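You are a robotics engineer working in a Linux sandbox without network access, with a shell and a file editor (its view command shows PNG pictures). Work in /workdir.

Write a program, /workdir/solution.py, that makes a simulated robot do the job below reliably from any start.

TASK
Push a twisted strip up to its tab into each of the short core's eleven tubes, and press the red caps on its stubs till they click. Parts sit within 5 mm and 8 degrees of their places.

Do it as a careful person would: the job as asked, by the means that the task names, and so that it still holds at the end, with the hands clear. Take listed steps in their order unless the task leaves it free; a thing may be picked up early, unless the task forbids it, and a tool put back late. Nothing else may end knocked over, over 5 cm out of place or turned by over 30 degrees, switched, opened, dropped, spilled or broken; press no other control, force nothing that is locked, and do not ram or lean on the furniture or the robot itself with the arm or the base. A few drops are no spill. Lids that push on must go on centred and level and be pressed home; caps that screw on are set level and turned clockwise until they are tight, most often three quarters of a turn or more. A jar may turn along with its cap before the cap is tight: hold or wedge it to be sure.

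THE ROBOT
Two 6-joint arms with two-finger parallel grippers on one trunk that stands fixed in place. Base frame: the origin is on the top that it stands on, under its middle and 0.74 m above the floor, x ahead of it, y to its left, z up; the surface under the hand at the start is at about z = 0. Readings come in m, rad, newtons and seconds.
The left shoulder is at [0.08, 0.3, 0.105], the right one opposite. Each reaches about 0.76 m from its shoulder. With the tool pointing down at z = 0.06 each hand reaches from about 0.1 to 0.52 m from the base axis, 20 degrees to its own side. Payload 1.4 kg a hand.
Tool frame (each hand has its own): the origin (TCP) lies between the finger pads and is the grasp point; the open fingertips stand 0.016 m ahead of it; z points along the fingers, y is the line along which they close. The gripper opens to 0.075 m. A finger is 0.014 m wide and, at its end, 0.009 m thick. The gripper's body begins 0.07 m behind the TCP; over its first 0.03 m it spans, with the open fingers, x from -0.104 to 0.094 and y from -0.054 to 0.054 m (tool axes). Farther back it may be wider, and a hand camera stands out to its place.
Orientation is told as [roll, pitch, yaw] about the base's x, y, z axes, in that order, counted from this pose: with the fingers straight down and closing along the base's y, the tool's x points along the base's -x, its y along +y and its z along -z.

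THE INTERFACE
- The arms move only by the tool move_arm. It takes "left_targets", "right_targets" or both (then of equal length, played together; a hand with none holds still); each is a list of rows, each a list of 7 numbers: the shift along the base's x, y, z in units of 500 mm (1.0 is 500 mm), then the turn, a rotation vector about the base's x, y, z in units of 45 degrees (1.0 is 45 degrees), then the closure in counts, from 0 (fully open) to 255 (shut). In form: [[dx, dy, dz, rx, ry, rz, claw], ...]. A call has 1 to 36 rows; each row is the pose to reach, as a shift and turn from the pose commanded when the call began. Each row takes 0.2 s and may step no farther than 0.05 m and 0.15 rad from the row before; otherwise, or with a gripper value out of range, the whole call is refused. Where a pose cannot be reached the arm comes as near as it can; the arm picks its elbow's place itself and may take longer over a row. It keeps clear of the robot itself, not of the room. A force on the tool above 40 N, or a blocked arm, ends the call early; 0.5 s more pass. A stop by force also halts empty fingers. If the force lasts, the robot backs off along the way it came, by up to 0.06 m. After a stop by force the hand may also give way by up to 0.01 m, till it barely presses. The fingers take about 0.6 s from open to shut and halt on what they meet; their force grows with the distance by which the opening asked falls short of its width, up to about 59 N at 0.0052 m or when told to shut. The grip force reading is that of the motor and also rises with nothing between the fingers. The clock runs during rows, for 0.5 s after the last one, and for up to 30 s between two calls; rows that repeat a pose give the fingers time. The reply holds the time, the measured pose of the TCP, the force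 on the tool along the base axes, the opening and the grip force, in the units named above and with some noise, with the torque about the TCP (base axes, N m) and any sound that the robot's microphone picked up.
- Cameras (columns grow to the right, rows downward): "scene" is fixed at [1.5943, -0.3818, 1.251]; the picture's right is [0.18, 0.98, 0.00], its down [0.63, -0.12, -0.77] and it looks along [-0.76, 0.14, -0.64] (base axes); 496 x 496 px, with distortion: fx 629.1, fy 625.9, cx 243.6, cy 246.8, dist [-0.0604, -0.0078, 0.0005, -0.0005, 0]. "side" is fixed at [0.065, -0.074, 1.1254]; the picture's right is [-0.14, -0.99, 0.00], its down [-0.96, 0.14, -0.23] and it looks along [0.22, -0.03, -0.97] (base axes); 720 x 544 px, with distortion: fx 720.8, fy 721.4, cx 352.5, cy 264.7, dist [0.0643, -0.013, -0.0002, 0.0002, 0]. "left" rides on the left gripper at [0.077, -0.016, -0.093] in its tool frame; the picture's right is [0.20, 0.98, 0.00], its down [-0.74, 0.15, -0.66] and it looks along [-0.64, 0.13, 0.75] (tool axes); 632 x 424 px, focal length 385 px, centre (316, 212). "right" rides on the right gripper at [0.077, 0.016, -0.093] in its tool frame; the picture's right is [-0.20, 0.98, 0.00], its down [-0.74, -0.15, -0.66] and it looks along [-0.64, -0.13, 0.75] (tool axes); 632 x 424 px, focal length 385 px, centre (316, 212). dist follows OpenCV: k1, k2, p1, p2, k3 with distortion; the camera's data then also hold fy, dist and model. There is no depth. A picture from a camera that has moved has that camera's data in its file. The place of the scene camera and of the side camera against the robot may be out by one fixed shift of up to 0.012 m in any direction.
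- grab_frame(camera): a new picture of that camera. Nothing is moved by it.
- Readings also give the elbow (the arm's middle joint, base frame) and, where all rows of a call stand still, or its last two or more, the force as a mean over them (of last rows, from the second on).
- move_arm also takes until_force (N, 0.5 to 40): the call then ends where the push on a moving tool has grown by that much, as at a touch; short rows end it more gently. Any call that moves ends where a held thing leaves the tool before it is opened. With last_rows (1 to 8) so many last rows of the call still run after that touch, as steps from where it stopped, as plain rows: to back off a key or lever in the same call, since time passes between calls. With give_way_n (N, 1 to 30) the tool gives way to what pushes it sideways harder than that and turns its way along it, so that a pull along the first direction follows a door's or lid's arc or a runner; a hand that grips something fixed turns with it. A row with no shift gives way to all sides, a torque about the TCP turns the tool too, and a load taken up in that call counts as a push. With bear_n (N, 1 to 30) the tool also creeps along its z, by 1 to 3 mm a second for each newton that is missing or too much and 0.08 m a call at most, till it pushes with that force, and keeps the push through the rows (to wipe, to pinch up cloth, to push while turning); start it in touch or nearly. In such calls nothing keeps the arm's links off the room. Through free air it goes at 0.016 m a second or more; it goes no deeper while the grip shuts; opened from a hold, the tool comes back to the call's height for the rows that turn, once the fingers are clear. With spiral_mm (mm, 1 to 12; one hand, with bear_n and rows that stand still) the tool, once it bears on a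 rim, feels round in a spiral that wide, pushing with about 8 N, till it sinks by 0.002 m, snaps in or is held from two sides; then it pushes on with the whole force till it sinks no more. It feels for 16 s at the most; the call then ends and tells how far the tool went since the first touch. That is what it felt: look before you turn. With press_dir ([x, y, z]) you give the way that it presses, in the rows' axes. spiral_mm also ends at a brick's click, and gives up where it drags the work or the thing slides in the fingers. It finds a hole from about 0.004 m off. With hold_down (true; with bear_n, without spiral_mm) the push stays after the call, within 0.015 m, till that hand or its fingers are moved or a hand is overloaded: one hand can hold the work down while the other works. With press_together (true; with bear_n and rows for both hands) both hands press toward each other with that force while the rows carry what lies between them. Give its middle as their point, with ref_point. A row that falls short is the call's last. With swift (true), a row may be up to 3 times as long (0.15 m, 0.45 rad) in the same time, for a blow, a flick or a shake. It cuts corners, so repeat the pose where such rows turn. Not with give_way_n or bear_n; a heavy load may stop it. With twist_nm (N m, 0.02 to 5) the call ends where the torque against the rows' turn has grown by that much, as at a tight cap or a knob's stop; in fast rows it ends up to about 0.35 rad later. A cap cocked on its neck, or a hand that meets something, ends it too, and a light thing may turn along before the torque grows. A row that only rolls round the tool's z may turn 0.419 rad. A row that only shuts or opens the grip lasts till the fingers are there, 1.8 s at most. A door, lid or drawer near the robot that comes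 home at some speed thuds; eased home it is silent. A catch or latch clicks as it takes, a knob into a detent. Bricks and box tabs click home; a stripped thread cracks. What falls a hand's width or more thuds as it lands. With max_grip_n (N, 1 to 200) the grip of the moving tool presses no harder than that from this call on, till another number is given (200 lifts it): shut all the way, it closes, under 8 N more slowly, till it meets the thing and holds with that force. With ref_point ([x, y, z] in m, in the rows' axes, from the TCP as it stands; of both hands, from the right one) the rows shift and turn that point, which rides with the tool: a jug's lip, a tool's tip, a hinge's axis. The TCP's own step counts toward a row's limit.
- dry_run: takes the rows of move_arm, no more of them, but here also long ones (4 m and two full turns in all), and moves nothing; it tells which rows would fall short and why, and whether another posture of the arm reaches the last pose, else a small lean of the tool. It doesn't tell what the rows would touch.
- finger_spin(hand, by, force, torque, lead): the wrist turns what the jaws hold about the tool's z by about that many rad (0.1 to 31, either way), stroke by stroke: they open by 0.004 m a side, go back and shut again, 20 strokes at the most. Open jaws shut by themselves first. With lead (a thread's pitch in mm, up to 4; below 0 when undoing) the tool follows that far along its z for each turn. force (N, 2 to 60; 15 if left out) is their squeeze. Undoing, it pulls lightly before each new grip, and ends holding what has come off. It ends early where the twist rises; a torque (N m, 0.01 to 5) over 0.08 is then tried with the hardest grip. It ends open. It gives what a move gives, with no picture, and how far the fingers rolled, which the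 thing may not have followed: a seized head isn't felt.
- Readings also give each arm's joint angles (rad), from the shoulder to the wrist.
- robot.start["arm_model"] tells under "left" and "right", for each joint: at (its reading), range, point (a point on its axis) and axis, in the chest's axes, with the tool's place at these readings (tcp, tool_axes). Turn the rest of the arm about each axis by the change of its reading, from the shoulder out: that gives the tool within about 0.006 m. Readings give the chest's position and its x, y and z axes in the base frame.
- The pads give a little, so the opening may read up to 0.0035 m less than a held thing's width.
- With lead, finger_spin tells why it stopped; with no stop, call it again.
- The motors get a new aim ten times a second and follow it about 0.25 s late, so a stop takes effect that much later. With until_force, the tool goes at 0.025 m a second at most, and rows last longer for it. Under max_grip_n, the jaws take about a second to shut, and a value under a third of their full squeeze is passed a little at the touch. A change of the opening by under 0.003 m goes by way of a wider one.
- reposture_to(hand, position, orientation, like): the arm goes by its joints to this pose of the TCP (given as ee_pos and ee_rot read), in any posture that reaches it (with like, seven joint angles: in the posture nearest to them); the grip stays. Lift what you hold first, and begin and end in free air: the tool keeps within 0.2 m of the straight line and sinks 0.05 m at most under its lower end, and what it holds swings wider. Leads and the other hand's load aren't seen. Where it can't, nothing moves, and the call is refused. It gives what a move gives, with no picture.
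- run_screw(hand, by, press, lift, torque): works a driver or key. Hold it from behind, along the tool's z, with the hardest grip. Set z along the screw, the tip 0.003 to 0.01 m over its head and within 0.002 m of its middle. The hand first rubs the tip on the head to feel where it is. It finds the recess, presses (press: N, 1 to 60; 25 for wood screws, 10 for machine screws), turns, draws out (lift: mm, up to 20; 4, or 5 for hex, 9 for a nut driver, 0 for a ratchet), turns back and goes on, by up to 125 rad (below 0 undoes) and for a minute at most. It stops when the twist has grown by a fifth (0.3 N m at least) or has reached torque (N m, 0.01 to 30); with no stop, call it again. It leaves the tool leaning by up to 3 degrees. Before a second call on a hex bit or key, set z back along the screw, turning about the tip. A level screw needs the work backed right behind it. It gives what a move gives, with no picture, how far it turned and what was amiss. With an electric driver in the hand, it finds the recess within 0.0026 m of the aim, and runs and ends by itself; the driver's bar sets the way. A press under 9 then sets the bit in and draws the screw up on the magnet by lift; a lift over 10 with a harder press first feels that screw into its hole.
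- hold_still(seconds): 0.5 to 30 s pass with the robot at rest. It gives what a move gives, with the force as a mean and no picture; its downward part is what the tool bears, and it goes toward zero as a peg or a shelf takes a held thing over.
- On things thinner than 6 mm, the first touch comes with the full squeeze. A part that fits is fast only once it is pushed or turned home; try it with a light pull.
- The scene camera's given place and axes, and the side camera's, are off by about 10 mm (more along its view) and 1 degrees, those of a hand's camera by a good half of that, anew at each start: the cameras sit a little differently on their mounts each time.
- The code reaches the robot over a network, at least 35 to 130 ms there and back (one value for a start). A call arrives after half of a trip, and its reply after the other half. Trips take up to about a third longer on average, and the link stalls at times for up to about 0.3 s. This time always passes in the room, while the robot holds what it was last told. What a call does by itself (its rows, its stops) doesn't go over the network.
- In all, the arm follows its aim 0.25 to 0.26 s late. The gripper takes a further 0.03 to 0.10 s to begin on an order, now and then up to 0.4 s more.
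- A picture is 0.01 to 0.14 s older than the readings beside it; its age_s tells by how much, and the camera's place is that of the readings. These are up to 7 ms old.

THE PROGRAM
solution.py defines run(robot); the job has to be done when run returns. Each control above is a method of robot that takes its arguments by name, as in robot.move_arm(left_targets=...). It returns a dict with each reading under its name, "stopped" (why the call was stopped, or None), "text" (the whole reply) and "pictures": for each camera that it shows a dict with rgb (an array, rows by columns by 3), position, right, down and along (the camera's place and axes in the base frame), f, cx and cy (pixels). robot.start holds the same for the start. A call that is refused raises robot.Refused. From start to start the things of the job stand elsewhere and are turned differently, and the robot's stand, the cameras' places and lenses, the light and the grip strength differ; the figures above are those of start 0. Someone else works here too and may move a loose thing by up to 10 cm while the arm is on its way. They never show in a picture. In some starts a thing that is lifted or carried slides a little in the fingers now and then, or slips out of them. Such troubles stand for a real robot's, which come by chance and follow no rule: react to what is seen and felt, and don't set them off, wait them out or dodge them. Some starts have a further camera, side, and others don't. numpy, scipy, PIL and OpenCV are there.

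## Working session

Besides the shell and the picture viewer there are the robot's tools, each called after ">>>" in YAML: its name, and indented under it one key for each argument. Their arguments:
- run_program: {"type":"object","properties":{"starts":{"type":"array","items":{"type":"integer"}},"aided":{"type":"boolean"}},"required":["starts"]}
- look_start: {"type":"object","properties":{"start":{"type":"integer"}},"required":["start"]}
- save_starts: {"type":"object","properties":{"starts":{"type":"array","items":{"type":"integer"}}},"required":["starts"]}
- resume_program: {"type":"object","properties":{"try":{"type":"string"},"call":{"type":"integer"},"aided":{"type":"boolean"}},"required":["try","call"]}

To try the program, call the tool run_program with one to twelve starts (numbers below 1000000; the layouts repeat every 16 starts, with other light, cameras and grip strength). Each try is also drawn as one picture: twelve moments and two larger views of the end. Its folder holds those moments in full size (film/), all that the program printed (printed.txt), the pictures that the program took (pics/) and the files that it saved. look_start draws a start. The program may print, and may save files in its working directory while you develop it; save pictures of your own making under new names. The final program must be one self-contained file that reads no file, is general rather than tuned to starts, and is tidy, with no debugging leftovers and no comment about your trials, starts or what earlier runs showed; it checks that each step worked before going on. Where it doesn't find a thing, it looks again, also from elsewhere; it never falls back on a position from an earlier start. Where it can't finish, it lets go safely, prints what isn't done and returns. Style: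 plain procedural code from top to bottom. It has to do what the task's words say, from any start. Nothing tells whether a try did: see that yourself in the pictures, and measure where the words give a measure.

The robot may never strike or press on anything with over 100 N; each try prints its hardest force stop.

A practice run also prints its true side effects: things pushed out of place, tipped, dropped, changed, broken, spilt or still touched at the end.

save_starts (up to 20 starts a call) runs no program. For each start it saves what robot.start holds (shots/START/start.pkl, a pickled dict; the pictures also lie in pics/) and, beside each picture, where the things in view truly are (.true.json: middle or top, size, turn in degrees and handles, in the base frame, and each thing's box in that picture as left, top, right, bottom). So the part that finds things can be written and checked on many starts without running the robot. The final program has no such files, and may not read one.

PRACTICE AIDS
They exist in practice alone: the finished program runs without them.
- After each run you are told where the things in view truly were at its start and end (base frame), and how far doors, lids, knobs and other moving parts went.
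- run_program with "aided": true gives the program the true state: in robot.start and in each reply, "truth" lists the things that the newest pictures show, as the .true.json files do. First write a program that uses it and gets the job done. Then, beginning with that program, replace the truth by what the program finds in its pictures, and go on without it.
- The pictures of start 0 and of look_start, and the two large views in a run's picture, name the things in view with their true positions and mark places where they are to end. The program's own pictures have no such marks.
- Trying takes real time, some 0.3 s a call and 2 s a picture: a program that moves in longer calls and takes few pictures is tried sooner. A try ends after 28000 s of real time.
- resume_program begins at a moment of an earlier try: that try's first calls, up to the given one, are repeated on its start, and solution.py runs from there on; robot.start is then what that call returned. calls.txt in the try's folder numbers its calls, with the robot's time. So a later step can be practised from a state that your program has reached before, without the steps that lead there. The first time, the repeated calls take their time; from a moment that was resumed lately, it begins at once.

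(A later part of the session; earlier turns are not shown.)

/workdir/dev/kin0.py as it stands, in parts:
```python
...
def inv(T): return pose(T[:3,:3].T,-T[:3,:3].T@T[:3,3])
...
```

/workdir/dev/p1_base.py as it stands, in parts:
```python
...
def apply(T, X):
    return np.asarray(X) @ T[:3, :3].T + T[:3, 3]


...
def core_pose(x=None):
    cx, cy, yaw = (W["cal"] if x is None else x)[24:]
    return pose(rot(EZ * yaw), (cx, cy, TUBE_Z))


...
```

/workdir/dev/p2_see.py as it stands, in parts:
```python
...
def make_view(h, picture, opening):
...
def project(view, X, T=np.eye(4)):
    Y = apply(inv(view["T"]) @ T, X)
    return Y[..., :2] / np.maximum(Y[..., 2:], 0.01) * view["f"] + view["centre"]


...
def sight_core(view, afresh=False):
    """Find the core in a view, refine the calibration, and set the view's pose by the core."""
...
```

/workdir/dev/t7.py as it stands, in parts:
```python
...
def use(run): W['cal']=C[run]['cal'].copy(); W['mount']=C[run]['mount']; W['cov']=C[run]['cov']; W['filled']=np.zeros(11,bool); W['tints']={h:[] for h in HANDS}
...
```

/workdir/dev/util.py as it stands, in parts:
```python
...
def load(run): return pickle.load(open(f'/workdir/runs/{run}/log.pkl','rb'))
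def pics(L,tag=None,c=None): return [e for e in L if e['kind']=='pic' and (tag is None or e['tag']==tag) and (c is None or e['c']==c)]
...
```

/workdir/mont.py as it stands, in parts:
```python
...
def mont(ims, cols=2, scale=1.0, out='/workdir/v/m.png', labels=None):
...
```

```bash
cd /workdir; cat dev/p2_see.py; cat dev/p3_strip.py
```

```text
# ---------------------------------------------------------------- pictures

def make_view(h, picture, opening):
    q = ik(h, given_pose(picture) @ inv(W["mount"][h]))
    rgb = cv2.GaussianBlur(picture["rgb"].astype(np.float32), (0, 0), 0.7)
    view = {"hand": h, "q": q, "T": camera_pose(h, q), "rgb": rgb, "grey": rgb.mean(2),
            "f": picture["f"], "centre": np.array([picture["cx"], picture["cy"]])}
    hidden = np.ones(rgb.shape[:2], np.uint8)
    hidden[1:-1, 1:-1] = 0
    for part in hand_parts(opening):
        cover(view, hidden, apply(fk(h, q + offsets(h)), part))
    view["free"] = 1 - cv2.dilate(hidden, np.ones((7, 7))).astype(np.float32)
    add_colours(view)
    return view


def hand_parts(opening):
    """The fingers and their rail as convex pieces, each given by its corners in the tool frame."""
    parts = [np.array(list(itertools.product((-0.098, 0.010), (-0.053, 0.053), (-0.068, -0.096))))]
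    for side in (1, -1):
        for pair in zip(FINGER, FINGER[1:]):
            parts.append(np.array([(x, side * (opening / 2 + y), z) for z, back, thick in pair
                                   for x in (back, 0.008) for y in (0, thick)]))
    return parts


def cover(view, mask, corners):
    """Paint a convex body into a mask."""
    if apply(inv(view["T"]), corners)[:, 2].min() > 0.005:
        cv2.fillConvexPoly(mask, cv2.convexHull(np.round(project(view, corners)).astype(np.int32)), 1)


def project(view, X, T=np.eye(4)):
    Y = apply(inv(view["T"]) @ T, X)
    return Y[..., :2] / np.maximum(Y[..., 2:], 0.01) * view["f"] + view["centre"]


def on_plane(view, uv, z):
    """Where the rays through pixels meet the level plane at height z."""
    uv = np.asarray(uv, float)
    rays = np.concatenate([(uv - view["centre"]) / view["f"], np.ones(uv.shape[:-1] + (1,))], -1)
    rays = rays @ view["T"][:3, :3].T
    return view["T"][:3, 3] + rays * (z - view["T"][2, 3]) / np.minimum(rays[..., 2:], -1e-3)


def sample(image, uv):
    """Values between pixels; zero outside the picture."""
    flat = np.clip(uv, -9, 9999).reshape(-1, 2).astype(np.float32)
    rows = np.resize(flat, (len(flat) // 1024 + 1, 1024, 2))
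    values = cv2.remap(image, rows, None, cv2.INTER_LINEAR).reshape((-1,) + image.shape[2:])
    return values[:len(flat)].reshape(uv.shape[:-1] + image.shape[2:])


def edge_normals(view, T, X, along, outward):
    """Pixels of edge points, and the normals there that point to the side of `outward`."""
    uv = project(view, X, T)
    n = unit(project(view, X + 1e-4 * along, T) - uv)[:, ::-1] * (1, -1)
    return uv, n * np.sign(np.sum(n * (project(view, X + 1e-4 * outward, T) - uv), 1))[:, None]


def find_edges(image, uv, n, reach):
    """How far along each normal the image rises most steeply, and by how much a pixel."""
    s = np.arange(-reach - 0.5, reach + 0.6, 0.25)
    values = sample(image, uv[:, None] + s[:, None] * n[:, None])
    rise, s = values[:, 4:] - values[:, :-4], s[2:-2]
    if rise.ndim == 3:
        rise = np.linalg.norm(rise, axis=2)
    best = np.argmax(rise * np.exp(-0.5 * (s / reach) ** 2), 1)
    strength = rise[np.arange(len(best)), best]
    weight = np.clip(rise - 0.5 * strength[:, None], 0, None) * (abs(s - s[best, None]) < 1.6) + 1e-9
    return weight @ s / weight.sum(1), strength


def edge_slopes(view, T, X, n):
    """How edge points move along their normals, in pixels, as T is nudged."""
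    C = inv(view["T"]) @ T
    Y = apply(C, X)
    pull = np.c_[n, -np.sum(n * Y[:, :2], 1) / Y[:, 2]] * view["f"] / Y[:, 2:] @ C[:3, :3]
    return np.c_[pull, np.cross(X, pull)]


def fit_outline(views, T, measure, cov, reaches, prior=None):
    """Fit a pose to edges. measure(view, T, reach) gives points, normals, misses and weights.

    A seventh unknown is the swelling of outlines by blur. Returns the pose, what the pictures
    alone tell about it (an information matrix) and the share of edge points that agree.
    """
    prior = T if prior is None else prior
    stiffness = np.zeros((7, 7))
    stiffness[:6, :6], stiffness[6, 6] = np.linalg.inv(cov), 1 / 0.3 ** 2
    swell, info, agree = 0.0, np.zeros((7, 7)), 0.0
    for reach in reaches:
        found = [(view,) + measure(view, T, reach) for view in views]
        J = np.vstack([np.c_[edge_slopes(v, T, X, n), np.ones(len(X))] for v, X, n, _, _ in found])
        miss = np.concatenate([f[3] for f in found]) - swell
        trust = np.concatenate([f[4] for f in found])
        x = np.zeros(7)
        for scale in (0.5, 0.3, 0.2):
            weight = trust / (1 + ((miss - J @ x) / (0.2 + scale * reach)) ** 2) ** 2
            info = J.T @ (J * weight[:, None])
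            pull = J.T @ (weight * miss) - stiffness @ np.r_[gap(prior, T), swell]
            x = np.linalg.solve(info + stiffness, pull)
        agree = np.sum((abs(miss - J @ x) < 0.8) & (trust > 0)) / max(len(miss), 20)
        T, swell = nudge(T, x), swell + x[6]
    info = info[:6, :6] - np.outer(info[:6, 6], info[6, :6]) / (info[6, 6] + stiffness[6, 6])
    return T, info, agree


# ---------------------------------------------------------------- the core

def core_edges():
    """Points on the mouths and round the label: place, direction, and the way to the bright side."""
    a = np.arange(28) * 2 * np.pi / 28
    ring = np.tile(np.c_[0 * a, np.cos(a), np.sin(a)], (TUBES, 1))
    X, along, bright = [np.repeat(MOUTHS, 28, 0) + TUBE_RADIUS * ring], [np.cross(EX, ring)], [ring]
    x0, x1, y0, y1, z = LABEL
    corners = np.array([(x0, y0, z), (x1, y0, z), (x1, y1, z), (x0, y1, z)])
    for p, q in zip(corners, np.roll(corners, -1, 0)):
        s = np.linspace(0.08, 0.92, int(np.linalg.norm(q - p) / 0.0025))[:, None]
        X.append(p + s * (q - p))
        along.append(0 * s + unit(q - p))
        bright.append(0 * s + np.cross(EZ, unit(q - p)))
    return np.vstack(X), np.vstack(along), np.vstack(bright)


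def measure_core(view, T, reach):
    X, along, bright = core_edges()
    uv, n = edge_normals(view, T, X, along, bright)
    use = sample(view["free"], uv) > 0.99
    use[:28 * TUBES] &= np.repeat(~W["filled"], 28)
    miss, strength = find_edges(view["grey"], uv[use], n[use], reach)
    return X[use], n[use], miss, np.clip(strength / 2 - 0.7, 0, 1)


def dark_ovals(view):
    """Middle and longer axis, in pixels, of all that looks like a tube's mouth."""
    ovals = []
    for level in np.geomspace(130, 10, 26):
        outlines = cv2.findContours((view["grey"] < level).astype(np.uint8), cv2.RETR_LIST,
                                    cv2.CHAIN_APPROX_NONE)[0]
        for c in outlines:
            if not 20 < len(c) < 300 or cv2.contourArea(c, True) > -35:
                continue
            middle, (a, b), angle = cv2.fitEllipse(c)
            if not 0 < b < 4 * a or any(np.hypot(*(o[:2] - middle)) < a / 2 for o in ovals):
                continue
            radii = np.hypot(*((c[:, 0] - middle) @ rot(EZ * angle * DEG)[:2, :2] / (a / 2, b / 2)).T)
            if np.std(radii) * a / 2 < 0.5 + 0.01 * a and abs(radii.mean() - 1) < 0.03:
                ovals.append(np.array([*middle, b]))
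    return np.array(ovals).reshape(-1, 3)


def row_of_mouths(view):
    """Pixels and places of the longest evenly spaced row of mouths, from left to right."""
    ovals = dark_ovals(view)
    X = on_plane(view, ovals[:, :2], TUBE_Z)
    size = ovals[:, 2] * apply(inv(view["T"]), X)[:, 2] / view["f"]
    keep = (size > 0.013) & (size < 0.034)
    uv, X, best = ovals[keep, :2], X[keep], []
    for i, j in itertools.permutations(range(len(X)), 2):
        d = X[j] - X[i]
        if abs(np.linalg.norm(d) - TUBE_PITCH) > 0.01 or d[1] > -abs(d[0]):
            continue
        row = [i, j]
        while len(row) <= TUBES:
            off = np.linalg.norm(X - (2 * X[row[-1]] - X[row[-2]]), axis=1)
            if off.min() > 0.005:
                break
            row.append(off.argmin())
        best = max(best, row, key=len)
    return uv[best], X[best]


def core_spread(view):
    """How far the core may seem out of place in this view, as a covariance."""
    T, h, q = core_pose(), view["hand"], view["q"]
    J = slopes(lambda x: gap(T, view["T"] @ inv(camera_pose(h, q, x)) @ core_pose(x)), W["cal"])
    return J @ W["cov"] @ J.T + joint_play(view, T)


def match_mouths(view):
    """The core's pose as the mouths' middles give it, or None if it's unclear which is which."""
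    uv, X = row_of_mouths(view)
    if len(uv) < 5:
        return None
    T, cov = core_pose(), core_spread(view)
    place = 5 - apply(inv(T), X)[:, 1] / TUBE_PITCH - np.arange(len(X))
    first = 0 if len(uv) == TUBES else int(round(place.mean()))
    if len(uv) != TUBES and (cov[1, 1] > 0.005 ** 2 or not 0 <= first <= TUBES - len(uv)):
        return None
    mouths, x = MOUTHS[first:first + len(uv)], np.zeros(6)
    for _ in range(6):
        J = slopes(lambda d: project(view, mouths, nudge(T, d)).ravel(), x)
        miss = (uv - project(view, mouths, nudge(T, x))).ravel() + J @ x
        x = np.linalg.solve(J.T @ J + np.linalg.inv(cov), J.T @ miss)
    return nudge(T, x)


def sight_core(view, afresh=False):
    """Find the core in a view, refine the calibration, and set the view's pose by the core."""
    guess = match_mouths(view) if afresh else core_pose()
    if guess is None:
        return False
    spread = 4 * core_spread(view)
    T, info, agree = fit_outline([view], guess, measure_core, spread, (5, 4, 3, 2, 1.5, 1.5), core_pose())
    noise = np.linalg.inv(info + np.eye(6)) + np.diag([0.0002] * 3 + [0.002] * 3) ** 2
    if agree < 0.35 or np.trace(noise[:3, :3]) > 0.003 ** 2:
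        return False
    h, q, seen = view["hand"], view["q"], inv(view["T"]) @ T
    learn(lambda x: gap(core_pose(x), camera_pose(h, q, x) @ seen), noise + joint_play(view, T))
    view["T"] = core_pose() @ inv(seen)
    return True


# ---------------------------------------------------------------- strips
# A strip's frame lies in its middle, with x toward the tip and z across the tab.

TIP, TAB_END, SHOULDER, TWIST_START, HALF_TURN = 0.071, -0.071, -0.049, -0.044, 0.040
HALF_WIDTH, HALF_TAB, HALF_THICK = 0.009, 0.012, 0.0006
TAPER_START, HALF_TIP = 0.061, 0.005
LEFT_HANDED = 1.0


def twist(x):
    return LEFT_HANDED * np.pi * np.maximum(x - TWIST_START, 0) / HALF_TURN


def half_width(x):
    return np.where(x < SHOULDER, HALF_TAB, np.interp(x, (TAPER_START, TIP), (HALF_WIDTH, HALF_TIP)))


def strip_point(x, across):
    """The point at x along a strip and at -1 to 1 across it."""
    r = across * half_width(x)
    return np.stack([x + 0 * r, r * np.sin(twist(x)), r * np.cos(twist(x))], -1)


def strip_edges():
    """Points on a strip's rim: place, direction, the way out of the sheet, the sheet's normal."""
    xs = np.r_[np.arange(-0.069, -0.050, 0.002), np.arange(-0.047, 0.0705, 0.002)]
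    X, along, out = [], [], []
    for side in (1, -1):
        X.append(strip_point(xs, side))
        along.append(unit(strip_point(xs + 1e-4, side) - X[-1]))
        out.append(unit(X[-1] * (0, 1, 1)))
    for x, across, way in ((TAB_END, np.linspace(-0.85, 0.85, 11), -EX),
                           (SHOULDER - 1e-6, np.array([-0.88, 0.88]), EX),
                           (TIP, np.array([-0.5, 0, 0.5]), EX)):
        X.append(strip_point(np.full(len(across), x), across))
        along.append(0 * X[-1] + unit(strip_point(np.array(x), 1) * (0, 1, 1)))
        out.append(0 * X[-1] + way)
    X, along, out = np.vstack(X), np.vstack(along), np.vstack(out)
    return X, along, out, unit(np.cross(along, out))


STRIP_EDGES = strip_edges()
STATIONS = np.r_[TAB_END, SHOULDER - 1e-6, SHOULDER, np.linspace(TWIST_START, TIP, 39)]
STRIP_RIMS = np.stack([strip_point(STATIONS, s) for s in (1, 0, -1)], 1)


def draw_strip(view, T, canvas, value=1):
    uv = np.round(np.clip(project(view, STRIP_RIMS, T), -999, 1999) * 8).astype(np.int32)
    for k in range(len(uv) - 1):
        for j in (0, 1):
            cv2.fillPoly(canvas, [uv[[k, k, k + 1, k + 1], [j, j + 1, j + 1, j]]], value, shift=3)
    return canvas


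def add_colours(view):
    """Balance the colours on the green mat, and tell for each pixel how much bare metal it shows."""
    rgb = view["rgb"] + 1
    tint = np.log(rgb[..., ::2] / rgb[..., 1:2])
    green = (tint[..., 0] < -0.17) & (tint.sum(2) < -0.3) & (rgb[..., 1] > 35) & (view["free"] > 0)
    tints = W["tints"][view["hand"]]
    if green.sum() > 5000:
        tints.append(np.median(tint[green], 0))
    white = np.exp(np.median(tints, 0) + (0.33, 0.075)) if tints else (1, 1)
    r, g, b = rgb[..., 0] / np.float32(white[0]), rgb[..., 1], rgb[..., 2] / np.float32(white[1])
    metal = np.minimum.reduce([(r - 0.72 * g) / 0.28, (b - 0.78 * g) / 0.22, (g - 0.6 * r) / 0.4, g])
    view["metal"] = np.maximum(metal, 0)
    view["pure"] = view["metal"] / g
    view["red"] = np.clip((r - 1.4 * np.maximum(g, b)) / (r + 10), 0, 1)
    view["mat"] = ((r < 0.85 * g) & (b > 0.8 * g)).astype(np.float32)


def measure_strip(view, T, reach):
    X, along, out, normal = STRIP_EDGES
    eye = unit(apply(inv(T), view["T"][:3, 3]) - X)
    X = np.vstack([X + HALF_THICK * normal, X - HALF_THICK * normal])
    along, out, eye = np.tile(along, (2, 1)), np.tile(out, (2, 1)), np.tile(eye, (2, 1))
    normal = np.vstack([normal, -normal])
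    rim_seen, face_seen = np.sum(out * eye, 1), np.sum(normal * eye, 1)
    uv, n = edge_normals(view, T, X, along, out + normal)
    covered = sample(draw_strip(view, T, np.zeros(view["grey"].shape, np.uint8)), uv + 1.8 * n) > 0
    outline = (rim_seen > 0) != (face_seen > 0)
    use = (outline & ~covered | (rim_seen > 0.8)) & (sample(view["free"], uv) > 0.99)
    miss, strength = find_edges(-view["metal"], uv[use], n[use], reach)
    return X[use], n[use], miss, np.clip((strength - 3) / 12, 0, 1)


def strip_support(view, T):
    """Millimetres of this strip's outline that the picture bears out, and that it could show."""
    X, _, miss, weight = measure_strip(view, T, 1.5)
    return 2 * np.sum(weight * np.exp(-(miss / 0.9) ** 2)), 2 * len(X)


def strip_guesses(view, skip):
    """Likely poses, from blobs of metal that line up like a strip's lobes."""
    pure = np.where(view["free"] > 0, np.where(skip, 0, np.clip(2.5 * view["pure"] - 1, -1, 1)), 0)
    pure = pure.astype(np.float32)
    lobe = 0.007 * view["f"] / view["T"][2, 3]
    bright = np.clip(view["metal"] / (np.median(view["grey"]) + 10), 0, 1) * (pure > 0)
    blobs = cv2.GaussianBlur(bright, (0, 0), 0.45 * lobe) - cv2.GaussianBlur(bright, (0, 0), 1.6 * lobe)
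    peaks = (blobs == cv2.dilate(blobs, np.ones((int(2 * lobe) | 1,) * 2))) & (blobs > 0.12)
    rows, cols = np.nonzero(peaks)
    order = np.argsort(-blobs[rows, cols])[:40]
    yaw, roll = (g.ravel() for g in np.meshgrid(np.arange(72) * 5 * DEG, np.arange(6) * 30 * DEG))
    xs = np.arange(-0.068, 0.069, 0.004)
    guesses = []
    for uv in np.c_[cols, rows][order]:
        best = []
        for z in (0.009, 0.028):
            spot = on_plane(view, uv, z)
            if not on_mat(spot):
                continue
            axis = np.c_[np.cos(yaw), np.sin(yaw), 0 * yaw]
            side = unit(np.cross(view["T"][:3, 3] - spot, axis))
            tab = np.cos(roll)[:, None] * np.cross(axis, side) + np.sin(roll)[:, None] * side
            R = np.stack([axis, np.cross(tab, axis), tab], 2)
            lobe_x = wrap(TWIST_START + HALF_TURN * (0.5 - LEFT_HANDED * roll / np.pi) - 0.01, HALF_TURN) + 0.01
            middle = spot - lobe_x[:, None] * axis
            spine = middle[:, None] + xs[:, None] * axis[:, None]
            rim = np.einsum("hij,xj->hxi", R, strip_point(xs, 1))
            wide = abs(np.einsum("hxi,hi->hx", rim, side))[..., None]
            margin = (wide + 0.0035) * side[:, None]
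            inside = sum(sample(pure, project(view, spine + s * rim)) for s in (-0.5, 0.5))
            outside = sum(sample(pure, project(view, spine + s * margin)) for s in (-1, 1))
            score = np.sum((inside + 0.6) * (0.15 + wide[..., 0] / 0.009) - 0.5 * (outside + 2), 1) / len(xs)
            best += [(score[k], pose(R[k], middle[k])) for k in np.argsort(-score)[:1]]
        if best and max(b[0] for b in best) > 0.05:
            guesses.append(max(best, key=lambda b: b[0]))
    return [g[1] for g in sorted(guesses, key=lambda g: -g[0])]


def spread(T, along, across, up, roll, tilt, yaw):
    """A strip's covariance from spreads (m, degrees) that are told as for a strip lying level."""
    side = unit(np.cross(EZ, T[:3, 0]))
    R = np.kron(np.eye(2), T[:3, :3].T @ np.c_[T[:3, 0], side, np.cross(T[:3, 0], side)])
    return R @ np.diag(np.array([along, across, up, roll * DEG, tilt * DEG, yaw * DEG]) ** 2) @ R.T


def look_alikes(T):
    """Poses that put the lobes in the same places: slid along the screw, and end for end."""
    flipped = nudge(T, (0, 0, 0, 0, 0, np.pi))
    flipped = nudge(flipped, (0, 0, 0, -2 * twist(0.0), 0, 0))
    return [nudge(S, (d, 0, 0, -LEFT_HANDED * np.pi * d / HALF_TURN, 0, 0))
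            for S, shifts in ((T, (-0.04, -0.02, -0.01, 0.01, 0.02, 0.04)), (flipped, np.arange(-0.02, 0.061, 0.01)))
            for d in shifts]


def fit_strip(views, T, rough=True):
    """The best pose near T, whichever end is the tab; with its support and information."""
    def fitted(S, reaches):
        S, info, _ = fit_outline(views, S, measure_strip, spread(S, 0.004, 0.004, 0.006, 20, 5, 5), reaches)
        return sum(strip_support(v, S)[0] for v in views), S, info

    best = fitted(T, (7, 5, 4, 3, 2, 1.5) if rough else (4, 3, 2, 1.5))
    for _ in range(2):
        rivals = sorted(look_alikes(best[1]), key=lambda S: -sum(strip_support(v, S)[0] for v in views))
        rival = max((fitted(S, (4, 3, 2, 1.5)) for S in rivals[:3]), key=lambda r: r[0])
        if rival[0] <= best[0] + 2:
            break
        best = rival
    return best


def on_mat(p):
    x, y, _ = apply(inv(core_pose()), p)
    return -0.34 < x < 0.22 and abs(y) < 0.61 and not (-0.002 < x < 0.2 and abs(y) < 0.175)
```

```bash
cd /workdir; cat dev/kin0.py dev/m2.py dev/util.py dev/t7.py dev/t10.py
```

```text
import numpy as np, time, pickle, os, sys
import cv2
from scipy.spatial.transform import Rotation as Rot
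HANDS=('left','right')
SIDE={'left':1.0,'right':-1.0}
DOWN=np.diag([-1.0,1.0,-1.0])
def rot(v): return cv2.Rodrigues(np.asarray(v,float))[0]
def rotvec(R): return Rot.from_matrix(R).as_rotvec()
def pose(R,p):
    T=np.eye(4); T[:3,:3]=R; T[:3,3]=p; return T
def rpy(p,deg): return pose(Rot.from_euler('xyz',deg,degrees=True).as_matrix()@DOWN,p)
def read_pose(r,h): return pose(Rot.from_euler('xyz',r[h+'_ee_rot']).as_matrix()@DOWN,r[h+'_ee_pos'])
L1,L2,BEND,L3,L4,OFF=0.264,0.2522,0.2402,0.074,0.166,0.0443
LO=np.array([-2.58,-1.535,0.035,-1.535,-1.535,-2.059]); HI=np.array([2.58,2.059,3.054,1.535,1.535,2.059])
def fk(h,q):
    Z=rot([0,0,q[0]]); a=q[1]; b=q[1]+q[2]-BEND; c=q[1]+q[2]+q[3]
    r=0.02+L1*np.sin(a)+L2*np.sin(b)+L3*np.sin(c); z=0.105+L1*np.cos(a)+L2*np.cos(b)+L3*np.cos(c)
    W=np.array([0.06,0.3*SIDE[h],0])+Z@[r,0,z]
    R=Z@rot([0,c,0])@rot([q[4],0,0])@rot([0,0,q[5]])
    return pose(R,W+R@[OFF,0,L4])
def ik(h,T):
    R=T[:3,:3]; W=T[:3,3]-R@[OFF,0,L4]-[0.06,0.3*SIDE[h],0.105]
    q0=np.arctan2(W[1],W[0]); M=rot([0,0,-q0])@R
    c=np.arctan2(M[0,2],M[2,2])%(2*np.pi); q4=-np.arcsin(np.clip(M[1,2],-1,1)); q5=np.arctan2(M[1,0],M[1,1])
    r=np.hypot(W[0],W[1])-0.02-L3*np.sin(c); z=W[2]-L3*np.cos(c)
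    k=(r*r+z*z-L1*L1-L2*L2)/(2*L1*L2)
    if abs(k)>0.995: return None
    e=np.arccos(k); a=np.arctan2(r,z)-np.arctan2(L2*np.sin(e),L1+L2*np.cos(e))
    q=np.array([q0,a,e+BEND,c-a-e-BEND,q4,q5])
    return q if np.all(q>LO+0.02) and np.all(q<HI-0.02) else None
def read_q(r,h):
    j=r[h+'_joint angles']; s=SIDE[h]
    return np.array([-s*j[0],j[1],j[3],j[4],-s*(j[5]-np.pi/2),-s*j[6]])
S={}
LOG=[]
def init(robot):
    S['robot']=robot; S['r']=robot.start
    S['cmd']={h:read_pose(robot.start,h) for h in HANDS}; S['claw']={h:0 for h in HANDS}
def play(h,Ts,claw=None,**k):
    if claw is not None: S['claw'][h]=claw
    C=S['cmd'][h]
    rows=[list((T[:3,3]-C[:3,3])/0.5)+list(rotvec(T[:3,:3]@C[:3,:3].T)/(np.pi/4))+[S['claw'][h]] for T in Ts]
    t=time.time()
    r=S['robot'].move_arm(**{h+'_targets':rows},**k); S['r']=r
    short=[l for l in r['text'].split('\n') if 'reach' in l]
    S['cmd'][h]=Ts[-1] if not(r['stopped'] or short) else read_pose(r,h)
    if r['stopped'] or short: print('  STOP',r['stopped'],short)
    LOG.append(dict(kind='move',h=h,Ts=Ts,r={a:b for a,b in r.items() if a!='pictures'},k=k,real=time.time()-t))
    return r
def line(h,T,claw=None,step=0.03,hold=0,**k):
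    C=S['cmd'][h]; d=T[:3,3]-C[:3,3]; v=rotvec(T[:3,:3]@C[:3,:3].T)
    n=int(max(1,np.ceil(np.linalg.norm(d)/step),np.ceil(np.linalg.norm(v)/0.12)))
    Ts=[pose(rot(v*i/n)@C[:3,:3],C[:3,3]+d*i/n) for i in range(1,n+1)]
    return play(h,Ts+[T]*hold,claw,**k)
def joint(h,T,claw=None,hold=0,**k):
    a=ik(h,S['cmd'][h]); b=ik(h,T)
    if a is None: a=read_q(S['r'],h)
    for n in range(1,36):
        Ts=[S['cmd'][h]]+[fk(h,a+(b-a)*i/n) for i in range(1,n+1)]
        if all(np.linalg.norm(A[:3,3]-B[:3,3])<0.04 and np.linalg.norm(rotvec(A[:3,:3]@B[:3,:3].T))<0.13 for A,B in zip(Ts,Ts[1:])): break
    return play(h,Ts[1:]+[Ts[-1]]*hold,claw,**k)
def pic(c,tag=''):
    r=S['robot'].grab_frame(camera=c); p=dict(r['pictures'][c])
    LOG.append(dict(kind='pic',c=c,tag=tag,p=p,r={a:b for a,b in S['r'].items() if a not in('pictures',)},truth=r.get('truth')))
    return p
def save(): pickle.dump(LOG,open('log.pkl','wb'))
def look_pose(h,eye,at,pref=0.0):
    """tool poses whose camera looks from eye to at; choose the roll that is reachable"""
    s=SIDE[h]
    Rc=np.array([[0.2*s,0.98,0],[-0.74,0.15*s,-0.66],[-0.64,0.13*s,0.75]]).T
    u,_,vt=np.linalg.svd(Rc); Rc=u@vt
    pc=np.array([0.077,-0.016*s,-0.093])
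    z=np.array(at,float)-eye; z/=np.linalg.norm(z); x=np.cross([0,0,1.0],z); x/=np.linalg.norm(x); y=np.cross(z,x)
    out=[]
    for a in sorted(np.arange(-90,91,10),key=lambda a:abs(a-pref)):
        R=np.c_[x,y,z]@rot([0,0,np.radians(a)])@rot([-0.25,0,0])@Rc.T
        T=pose(R,np.array(eye)-R@pc)
        if ik(h,T) is not None: return T
    return None
def mount0(h):
    s=SIDE[h]
    u,_,vt=np.linalg.svd(np.array([[0.2027*s,0.979,0],[-0.738,0.153*s,-0.657],[-0.643,0.133*s,0.754]]).T)
    return pose(u@vt,[0.0774,-0.0161*s,-0.0935])
def inv(T): return pose(T[:3,:3].T,-T[:3,:3].T@T[:3,3])
def views(h,eye,at,lift=0.15):
    z=np.array(at,float)-eye; z/=np.linalg.norm(z); x=np.cross([0,0,1.0],z+[1e-6,0,0]); x/=np.linalg.norm(x); y=np.cross(z,x); out=[]
    for a in np.arange(-180,180,10):
        T=pose(np.c_[x,y,z]@rot([0,0,np.radians(a)])@rot([-lift,0,0]),eye)@inv(mount0(h)); q=ik(h,T)
        if q is not None: out.append((a,T,q))
    return out
def best_view(h,eye,at,lift=0.15,key=None):
    V=views(h,np.array(eye,float),at,lift)
    if not V: return None
    return min(V,key=key or (lambda v:abs(v[2][5])+abs(v[2][4])))[1]
def run(robot):
    init(robot)
    lf=[t for t in robot.start['truth'] if t['name']=='leaflet'][0]['centre']
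    cx,cy=lf[0]-0.27,lf[1]
    park={h:rpy([0.25,0.3*SIDE[h],0.17],[0,-10,0]) for h in HANDS}
    for h in HANDS:
        joint(h,park[h],hold=1); pic(h,'open')
        line(h,park[h],255,hold=4); pic(h,'closed')
        line(h,park[h],0,hold=4)
    for h in HANDS:
        s=SIDE[h]
        for k,(dx,dy,z,roll) in enumerate([(0.2,0.05,0.22,0),(0.2,0.05,0.22,0.9),(0.2,0.05,0.22,-0.9),(0.17,0.2,0.28,0),(0.15,0.15,0.16,0),(0.14,0.0,0.3,0.5)]):
            y=np.clip(cy*s+dy,-0.03,0.3)*s
            T=best_view(h,[cx-dx,y,z],[cx,cy,0.045],0.25,lambda v:abs(v[2][5]-roll)+10*(v[1][2,3]<0.11))
            if T is None: continue
            joint(h,T,hold=1); pic(h,'core')
        for y in (0.0,0.2,0.4):
            if s>0 and y>cy+0.45: continue
            T=best_view(h,[0.29,s*y,0.34],[0.30,s*y,0],0.1,lambda v:abs(v[0]+s*95))
            if T is None: continue
            joint(h,T,hold=1); pic(h,'top')
        joint(h,park[h])
    if abs(cy+0.108)<0.002:
        for yaw,claw in [(0,0),(0,255),(-90,255),(-90,0),(-45,0)]:
            joint('left',rpy([0.25,0.1,0.08],[0,0,yaw]),claw,hold=3)
            if (yaw,claw)==(0,0): joint('right',best_view('right',[0.27,-0.2,0.16],[0.27,0.1,0.13],0.25),hold=1)
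            pic('right','grip')
    save()
import sys; sys.path.insert(0,'/workdir'); sys.path.insert(0,'/workdir/dev')
import pickle, cv2, numpy as np
from mont import mont
np.set_printoptions(precision=4,suppress=True,linewidth=170)
def load(run): return pickle.load(open(f'/workdir/runs/{run}/log.pkl','rb'))
def pics(L,tag=None,c=None): return [e for e in L if e['kind']=='pic' and (tag is None or e['tag']==tag) and (c is None or e['c']==c)]
def bgr(e): return np.ascontiguousarray(e['p']['rgb'][:,:,::-1])
from t6 import *
from scipy.optimize import least_squares
C=pickle.load(open('cals.pkl','rb'))
def use(run): W['cal']=C[run]['cal'].copy(); W['mount']=C[run]['mount']; W['cov']=C[run]['cov']; W['filled']=np.zeros(11,bool); W['tints']={h:[] for h in HANDS}
if __name__=='__main__':
    use('003_start0'); M=inv(mount('right'))
    def pj(X): Y=apply(M,X); return Y[:2]/Y[2]*385+[316,212]
    for name,obs in dict(A=[(1,.0376,420,141),(1,0,312,159),(-1,0,300,161),(-1,.0376,201,178)],B=[(1,.0376,452,185),(1,0,325.5,205),(-1,0,285,210),(-1,.0376,172,226)],D=[(1,.0376,413,141),(1,0,305.5,158.5),(-1,.0376,207,176)],C=[(1,.0376,589,290),(1,0,405,320)],Cc=[(1,.0376,608,323),(1,0,410,354),(-1,0,199,380)]).items():
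        r=least_squares(lambda X:np.concatenate([pj([X[0],s*(X[1]+o),X[2]])-[u,v] for s,o,u,v in obs]),[0,0,0]); print(name,r.x*1000,abs(r.fun).max().round(1))
    use('004_start0'); W['cal'][12:24]=C['003_start0']['cal'][12:24]
    ims=[]
    for k,pl in [(1,'xz'),(2,'yz')]:
        e=pics(load('004_start0'),'grip')[k]; v=make_view('right',e['p'],0); W['reply']=e['r']; T=fk('left',ik('left',read_pose('left'))+offsets('left'))
        s=0.0004; a,b=np.meshgrid(-0.14+np.arange(650)*s,-0.26+np.arange(740)*s)
        X=np.stack([a,0*a,b],-1) if pl=='xz' else np.stack([0*a-0.02,a+0.01,b],-1)
        im=(255*(sample(v['rgb'],project(v,X,T))[:,:,::-1]/255)**0.6).astype(np.uint8).copy()
        for k in range(0,650,50): cv2.line(im,(k,0),(k,740),(0,200,255) if k==350 else (140,90,0),1)
        for k in range(0,740,50): cv2.line(im,(0,k),(650,k),(0,200,255) if k==650 else (140,90,0),1)
        ims.append(im)
    mont(ims,2)
from t7 import *
import time
def overlay(v,Ts,img=None,s=2):
    im=cv2.resize(np.clip(v['rgb'][:,:,::-1] if img is None else np.dstack([img]*3),0,255).astype(np.uint8),None,fx=s,fy=s,interpolation=cv2.INTER_CUBIC)
    for T in Ts:
        X,n,miss,w=measure_strip(v,T,1.5)
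        for u,m,k in zip((project(v,X,T)+0.5)*s-0.5,miss,w): cv2.circle(im,tuple(np.round(u*8).astype(int)),7,(0,0,255) if k<0.3 or abs(m)>1 else (0,255,255),-1,cv2.LINE_AA,3)
    return im
if __name__=='__main__':
    ims=[]
    for run,i in [('004_start1',1),('004_start5',3)]:
        use(run); e=pics(load(run),'top')[i]; v=make_view(e['c'],e['p'],0.075); t=time.time()
        G=strip_guesses(v,np.zeros(v['grey'].shape,bool)); print(len(G),time.time()-t); R=[fit_strip([v],g) for g in G]; print(time.time()-t,[round(r[0]) for r in R])
        ims+=[overlay(v,[],v['metal']*v['free']+60*(1-v['free']),1),overlay(v,[r[1] for r in R],s=1)]
    mont(ims,2,1.2)
```

View /workdir/start0/pics/000_side.png

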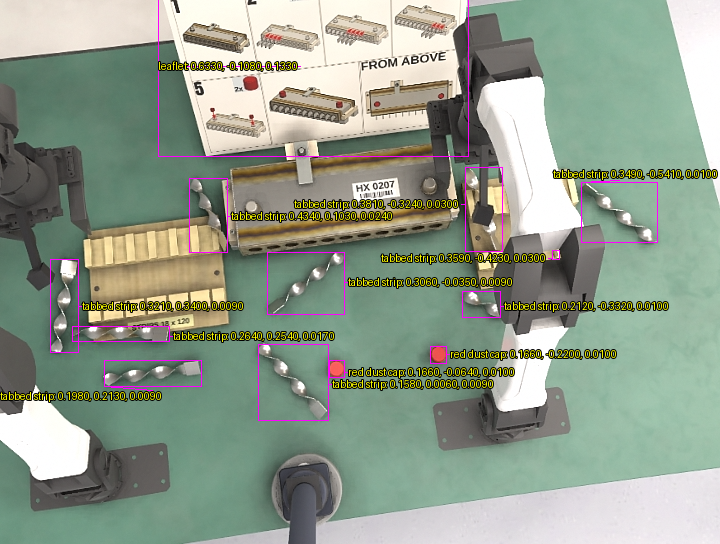

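```bash
cd /workdir; cat dev/t6.py dev/t5.py; python - <<'E'
import json,pickle
for s in range(16):
    import glob
    f=sorted(glob.glob(f'shots/{s}/pics/*scene*.true.json'))[0]
    d=json.load(open(f))
    if s==0: print(json.dumps(d)[:900])
    L=d if isinstance(d,list) else d.get('things',d)
    print(s,' '.join(f"{t['name'][0]}({t['centre'][0]*1000:.0f},{t['centre'][1]*1000:.0f},{t['centre'][2]*1000:.0f};{t.get('yaw',0):.0f},{t.get('tilt',0):.0f})" for t in L))
E
```

```text
from util import *
exec(open('p1_base.py').read()+open('p2_see.py').read()+open('p3_strip.py').read())
def calib(run,verbose=True):
    s=int(run.split('start')[1]); st=pickle.load(open(f'../shots/{s}/start.pkl','rb'))
    W['reply']=st; start_calibration(st); W['filled']=np.zeros(11,bool)
    P=pics(load(run),'core'); todo=list(P); out=[]
    for rep in range(2):
        rest=[]
        for e in todo:
            v=make_view(e['c'],e['p'],0.075); T0=v['T']
            if sight_core(v,True):
                C=core_pose(); out.append((e,inv(v['T'])@C))
            else: rest.append(e)
        todo=rest
    res=np.array([gap(core_pose(),make_view(e['c'],e['p'],0)['T']@seen) for e,seen in out])
    sc=np.r_[[1000]*3,[57.3]*3]
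    if verbose:
        print(run,len(out),'of',len(P),'core',W['cal'][24:],np.sqrt(np.diag(W['cov']))[24:],'rms',(res.std(0)*sc).round(2))
        for h in HANDS: k=12*HANDS.index(h); print('    ',(offsets(h)*57.3).round(1),(W['cal'][k+6:k+12]*sc).round(1),'sd',(np.sqrt(np.diag(W['cov']))[k:k+6]*57.3).round(1),(np.sqrt(np.diag(W['cov']))[k+6:k+12]*sc).round(1))
    return dict(cal=W['cal'].copy(),mount=dict(W['mount']),cov=W['cov'].copy())
if __name__=='__main__':
    C={r:calib(r) for r in ['003_start0','003_start4','003_start9','004_start0','004_start1','004_start5','004_start12']}
    pickle.dump(C,open('cals.pkl','wb'))
from util import *
def ortho(p,z=0,s=0.002,x1=0.9,y1=0.9,nx=550,ny=900):
    U,V=np.meshgrid(np.arange(ny)*s,np.arange(nx)*s); X=np.stack([x1-V,y1-U,0*U+z],-1)-p['position']
    Y=X@np.c_[p['right'],p['down'],p['along']]
    q,_=cv2.projectPoints(Y.reshape(-1,3),np.zeros(3),np.zeros(3),np.array([[p['f'],0,p['cx']],[0,p.get('fy',p['f']),p['cy']],[0,0,1]]),np.array(p.get('dist',np.zeros(5))))
    q=q.reshape(nx,ny,2).astype(np.float32); im=cv2.remap(np.ascontiguousarray(p['rgb'][:,:,::-1]),q[...,0],q[...,1],cv2.INTER_LINEAR)
    for k in range(0,ny,50): cv2.line(im,(k,0),(k,nx),(0,255,255) if k==450 else (90,90,0),1)
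    for k in range(0,nx,50): cv2.line(im,(0,k),(ny,k),(0,255,255) if k==450 else (90,90,0),1)
    return im
ims=[]
for s,c in [(13,'side'),(11,'side'),(8,'scene'),(9,'scene')]:
    d=pickle.load(open(f'../shots/{s}/start.pkl','rb')); ims.append(ortho(d['pictures'][c]))
mont(ims,2,0.85)
{"time_s": 0.0, "things": [{"name": "tabbed strip", "centre": [0.434, 0.103, 0.024], "size": [0.142, 0.018, 0.024], "yaw": 20.0, "tilt": 31, "foot_top_z": [-0.01, 0.057], "box": [327, 267, 350, 294]}, {"name": "tabbed strip", "centre": [0.198, 0.213, 0.009], "size": [0.142, 0.018, 0.024], "yaw": 90.0, "tilt": 132, "foot_top_z": [-0.006, 0.024], "box": [330, 227, 375, 237]}, {"name": "tabbed strip", "centre": [0.321, 0.34, 0.009], "size": [0.142, 0.018, 0.024], "yaw": 169.0, "tilt": 132, "foot_top_z": [-0.006, 0.024], "box": [403, 244, 417, 271]}, {"name": "tabbed strip", "centre": [0.306, -0.035, 0.009], "size": [0.142, 0.018, 0.024], "yaw": -60.0, "tilt": 132, "foot_top_z": [-0.006, 0.024], "box": [281, 253, 301, 266]}, {"name": "tabbed strip", "centre": [0.158, 0.006, 0.009], "size": [0.142, 0.018, 0.024], "yaw": 35.0, "tilt": 132, "foot_top_z": [-0.006, 0.024], "box": [264, 223, 302, 
0 t(434,103,24;20,31) t(198,213,9;90,132) t(321,340,9;169,132) t(306,-35,9;-60,132) t(158,6,9;35,132) t(264,254,17;81,75) t(381,-324,30;10,35) t(349,-541,10;-138,2) t(359,-390,30;0,0) t(359,-423,30;0,0) t(212,-332,10;53,2) r(166,-220,10;118,0) r(166,-64,10;99,0) l(633,-108,133;-90,0)
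1 t(324,162,29;119,124) t(276,272,24;25,99) t(332,363,9;12,132) t(345,-107,9;-84,132) t(238,45,9;20,132) t(220,-66,10;12,2) t(211,-210,10;141,2) t(359,-357,30;0,0) t(359,-390,30;0,0) t(363,-518,11;113,90) t(205,-342,10;42,2) r(448,174,10;-25,0) r(234,-117,10;1,0) l(633,-81,133;-91,0)
2 t(407,327,30;-4,18) t(366,401,9;165,105) t(265,-53,9;-147,105) t(359,228,30;0,0) t(221,140,9;99,105) t(359,162,30;0,0) t(359,-274,30;0,0) t(359,-307,30;0,0) t(405,-493,9;54,105) t(215,-236,9;-116,132) t(302,-177,10;101,2) r(197,104,10;-86,0) r(281,-212,10;73,0) l(635,-72,133;-91,0)
3 t(282,34,9;175,132) t(257,3,9;-18,132) t(285,257,27;-24,73) t(344,415,9;-33,132) t(191,168,9;-149,90) t(359,162,30;0,0) t(359,-274,30;0,0) t(207,-321,13;146,7) t(221,-136,10;-63,2) t(322,-163,9;91,75) t(325,-483,10;-9,2) r(339,-87,10;-2,0) r(293,-222,10;101,0) l(632,-50,133;-89,0)
4 t(359,377,30;0,0) t(359,344,30;0,0) t(326,483,9;49,132) t(216,361,9;91,132) t(281,38,9;-15,132) t(191,169,9;61,132) t(291,-174,10;-178,169) t(359,-257,30;0,0) t(303,-83,10;-129,2) t(347,-412,10;6,2) t(359,-356,30;0,0) r(330,121,10;-37,0) r(200,-138,10;11,0) l(639,-5,133;-90,0)
5 t(309,477,30;0,0) t(182,242,9;-100,105) t(309,411,30;0,0) t(186,412,9;90,60) t(228,544,9;6,132) t(292,54,9;-95,132) t(162,34,9;-32,105) t(173,-91,10;-160,2) t(201,-136,19;-13,90) t(307,-347,10;45,2) t(309,-256,30;0,0) r(167,55,10;141,0) r(287,182,10;-26,0) l(579,76,133;-91,0)
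6 t(370,295,13;-104,10) t(359,194,30;0,0) t(303,316,9;117,105) t(359,128,30;0,0) t(231,15,9;-46,132) t(323,24,15;85,3) t(289,-105,9;178,132) t(359,-407,30;0,0) t(293,-598,9;-146,105) t(359,-473,30;0,0) t(275,-283,10;-129,2) r(198,-155,10;-161,0) r(228,-416,10;-140,0) l(627,-171,133;-92,0)
7 t(194,126,9;91,120) t(325,272,12;-51,99) t(359,161,30;0,0) t(347,8,15;89,3) t(255,-155,9;-155,132) t(238,-17,9;97,48) t(191,-378,9;-3,57) t(359,-407,30;0,0) t(253,-255,10;3,2) t(359,-473,30;0,0) t(405,-565,9;46,48) r(133,-98,10;2,0) r(289,-303,10;29,0) l(635,-147,133;-90,0)
8 t(279,99,15;-100,77) t(309,244,30;0,0) t(309,211,30;0,0) t(127,29,9;95,132) t(259,-65,9;-117,48) t(304,323,9;169,132) t(198,-434,10;-90,2) t(226,-226,10;32,2) t(309,-390,30;0,0) t(309,-423,30;0,0) t(344,-528,10;-178,2) r(171,199,10;-179,0) r(240,-53,10;-10,0) l(576,-121,133;-92,0)
9 t(272,293,9;-48,132) t(326,540,22;22,55) t(359,461,30;0,0) t(323,129,9;-55,132) t(359,395,30;0,0) t(359,362,30;0,0) t(359,-74,30;0,0) t(196,-28,9;174,120) t(359,-140,30;0,0) t(385,-264,9;12,132) t(235,-263,9;-79,48) r(174,19,10;-68,0) r(193,104,10;-6,0) l(628,129,133;-91,0)
10 t(206,360,9;-103,48) t(353,342,9;-1,132) t(162,148,9;86,120) t(365,214,26;178,92) t(309,145,30;0,0) t(309,112,30;0,0) t(145,-37,9;152,132) t(204,-111,9;167,48) t(267,-31,10;104,2) t(236,-237,10;44,2) t(303,-541,10;-163,2) r(158,-80,10;65,0) r(251,-158,10;162,0) l(586,-112,133;-90,0)
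11 t(359,227,30;0,0) t(359,194,30;0,0) t(285,324,9;33,132) t(302,-111,9;81,132) t(359,95,30;0,0) t(249,80,9;-88,75) t(359,-374,30;0,0) t(244,-174,9;-125,132) t(359,-440,30;0,0) t(296,-608,9;147,120) t(216,-419,10;-114,2) r(254,-57,10;-163,0) r(277,-258,10;-137,0) l(634,-73,133;-90,0)
12 t(256,460,10;176,33) t(212,327,9;141,90) t(455,410,9;78,91) t(239,185,19;-177,34) t(279,-46,9;-125,132) t(346,360,18;104,2) t(368,-410,9;131,132) t(359,-207,30;0,0) t(359,-240,30;0,0) t(359,-273,30;0,0) t(207,-310,9;-76,48) r(277,184,10;73,0) r(278,121,10;-177,0) l(632,70,133;-91,0)
13 t(355,282,9;-1,132) t(368,306,9;173,105) t(359,161,30;0,0) t(194,2,9;-6,105) t(359,95,30;0,0) t(359,62,30;0,0) t(242,-391,9;-90,48) t(228,-137,9;130,120) t(268,-292,9;-161,132) t(359,-415,18;-94,2) t(393,-585,10;-164,2) r(179,30,10;28,0) r(332,-141,10;-130,0) l(627,-177,133;-92,0)
14 t(359,377,30;0,0) t(359,344,30;0,0) t(295,472,9;81,120) t(359,278,30;0,0) t(217,75,9;-118,120) t(248,301,9;-91,75) t(177,-194,9;-154,48) t(413,-399,9;13,132) t(303,-82,10;42,2) t(359,-323,30;0,0) t(359,-356,30;0,0) r(287,-48,10;-115,0) r(301,7,10;-5,0) l(636,-7,133;-90,0)
15 t(327,544,9;29,132) t(294,228,9;-4,105) t(359,361,30;0,0) t(226,156,9;-17,132) t(359,295,30;0,0) t(216,334,9;-71,105) t(201,45,9;170,132) t(275,-176,23;168,43) t(363,-411,10;-84,2) t(226,-275,9;-112,132) t(289,-98,9;-154,90) r(301,182,10;83,0) r(270,4,10;121,0) l(639,45,133;-90,0)
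```

```bash
cd /workdir/dev; cat > t11.py <<'E'
from t7 import *
def views_of(run,tags=('core','top')):
    use(run); out=[]
    for e in pics(load(run)):
        if e['tag'] in tags and not (run=='004_start0' and e['c']=='right'):
            v=make_view(e['c'],e['p'],0.075); 
            if e['tag']=='core':
                c,cv=W['cal'].copy(),W['cov'].copy(); sight_core(v); W['cal'],W['cov']=c,cv
            v['e']=e; out.append(v)
    return out
if __name__=='__main__':
    V=views_of('004_start12'); ims=[]
    for i,v in enumerate(V):
        ims.append(np.clip(v['rgb'][:,:,::-1],0,255).astype(np.uint8))
    print([ (i,apply(inv(core_pose()),v['T'][:3,3]).round(2).tolist()) for i,v in enumerate(V)])
    mont(ims,5,0.5,labels=[str(i) for i in range(len(ims))])
E
python t11.py
```

```text
[(0, [-0.2, 0.07, 0.17]), (1, [-0.2, 0.07, 0.17]), (2, [-0.2, 0.07, 0.17]), (3, [-0.17, 0.22, 0.23]), (4, [-0.15, 0.17, 0.11]), (5, [-0.14, 0.02, 0.25]), (6, [-0.07, -0.05, 0.29]), (7, [-0.08, 0.16, 0.29]), (8, [-0.08, 0.35, 0.29]), (9, [-0.2, -0.02, 0.17]), (10, [-0.2, -0.02, 0.17]), (11, [-0.2, -0.02, 0.17]), (12, [-0.17, -0.17, 0.24]), (13, [-0.15, -0.12, 0.12]), (14, [-0.14, -0.01, 0.25]), (15, [-0.07, -0.04, 0.3]), (16, [-0.07, -0.25, 0.3]), (17, [-0.07, -0.45, 0.3])]
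```

View /workdir/v/m.png

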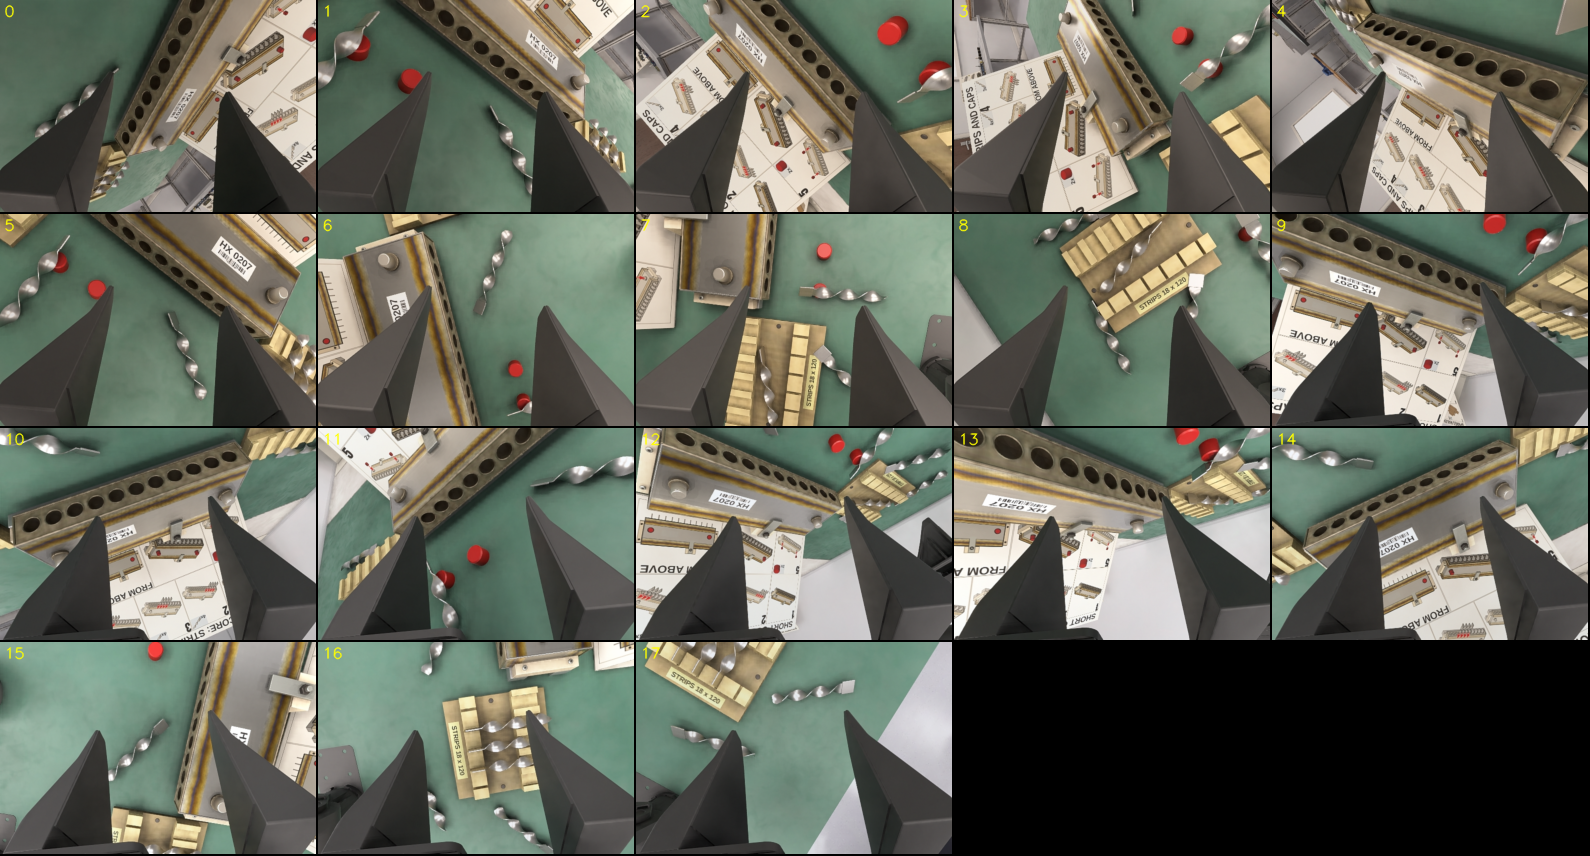

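```bash
cd /workdir/dev; cat > t12.py <<'E'
from t11 import *
def zoom(v,X,r=130,s=3):
    c=project(v,np.array(X,float),core_pose()); M=np.array([[s,0,s*(r-c[0])],[0,s,s*(r-c[1])]])
    return cv2.warpAffine(np.clip(v['e']['p']['rgb'][:,:,::-1],0,255).astype(np.uint8),M,(2*r*s,2*r*s),flags=cv2.INTER_CUBIC)
if __name__=='__main__':
    V=views_of('004_start12')
    ims=[zoom(V[16],[0,-0.31,-0.02],125),zoom(V[8],[-0.02,0.3,-0.02],125)]
    mont(ims,2,1)
E
python t12.py
```

```text
(no output)
```

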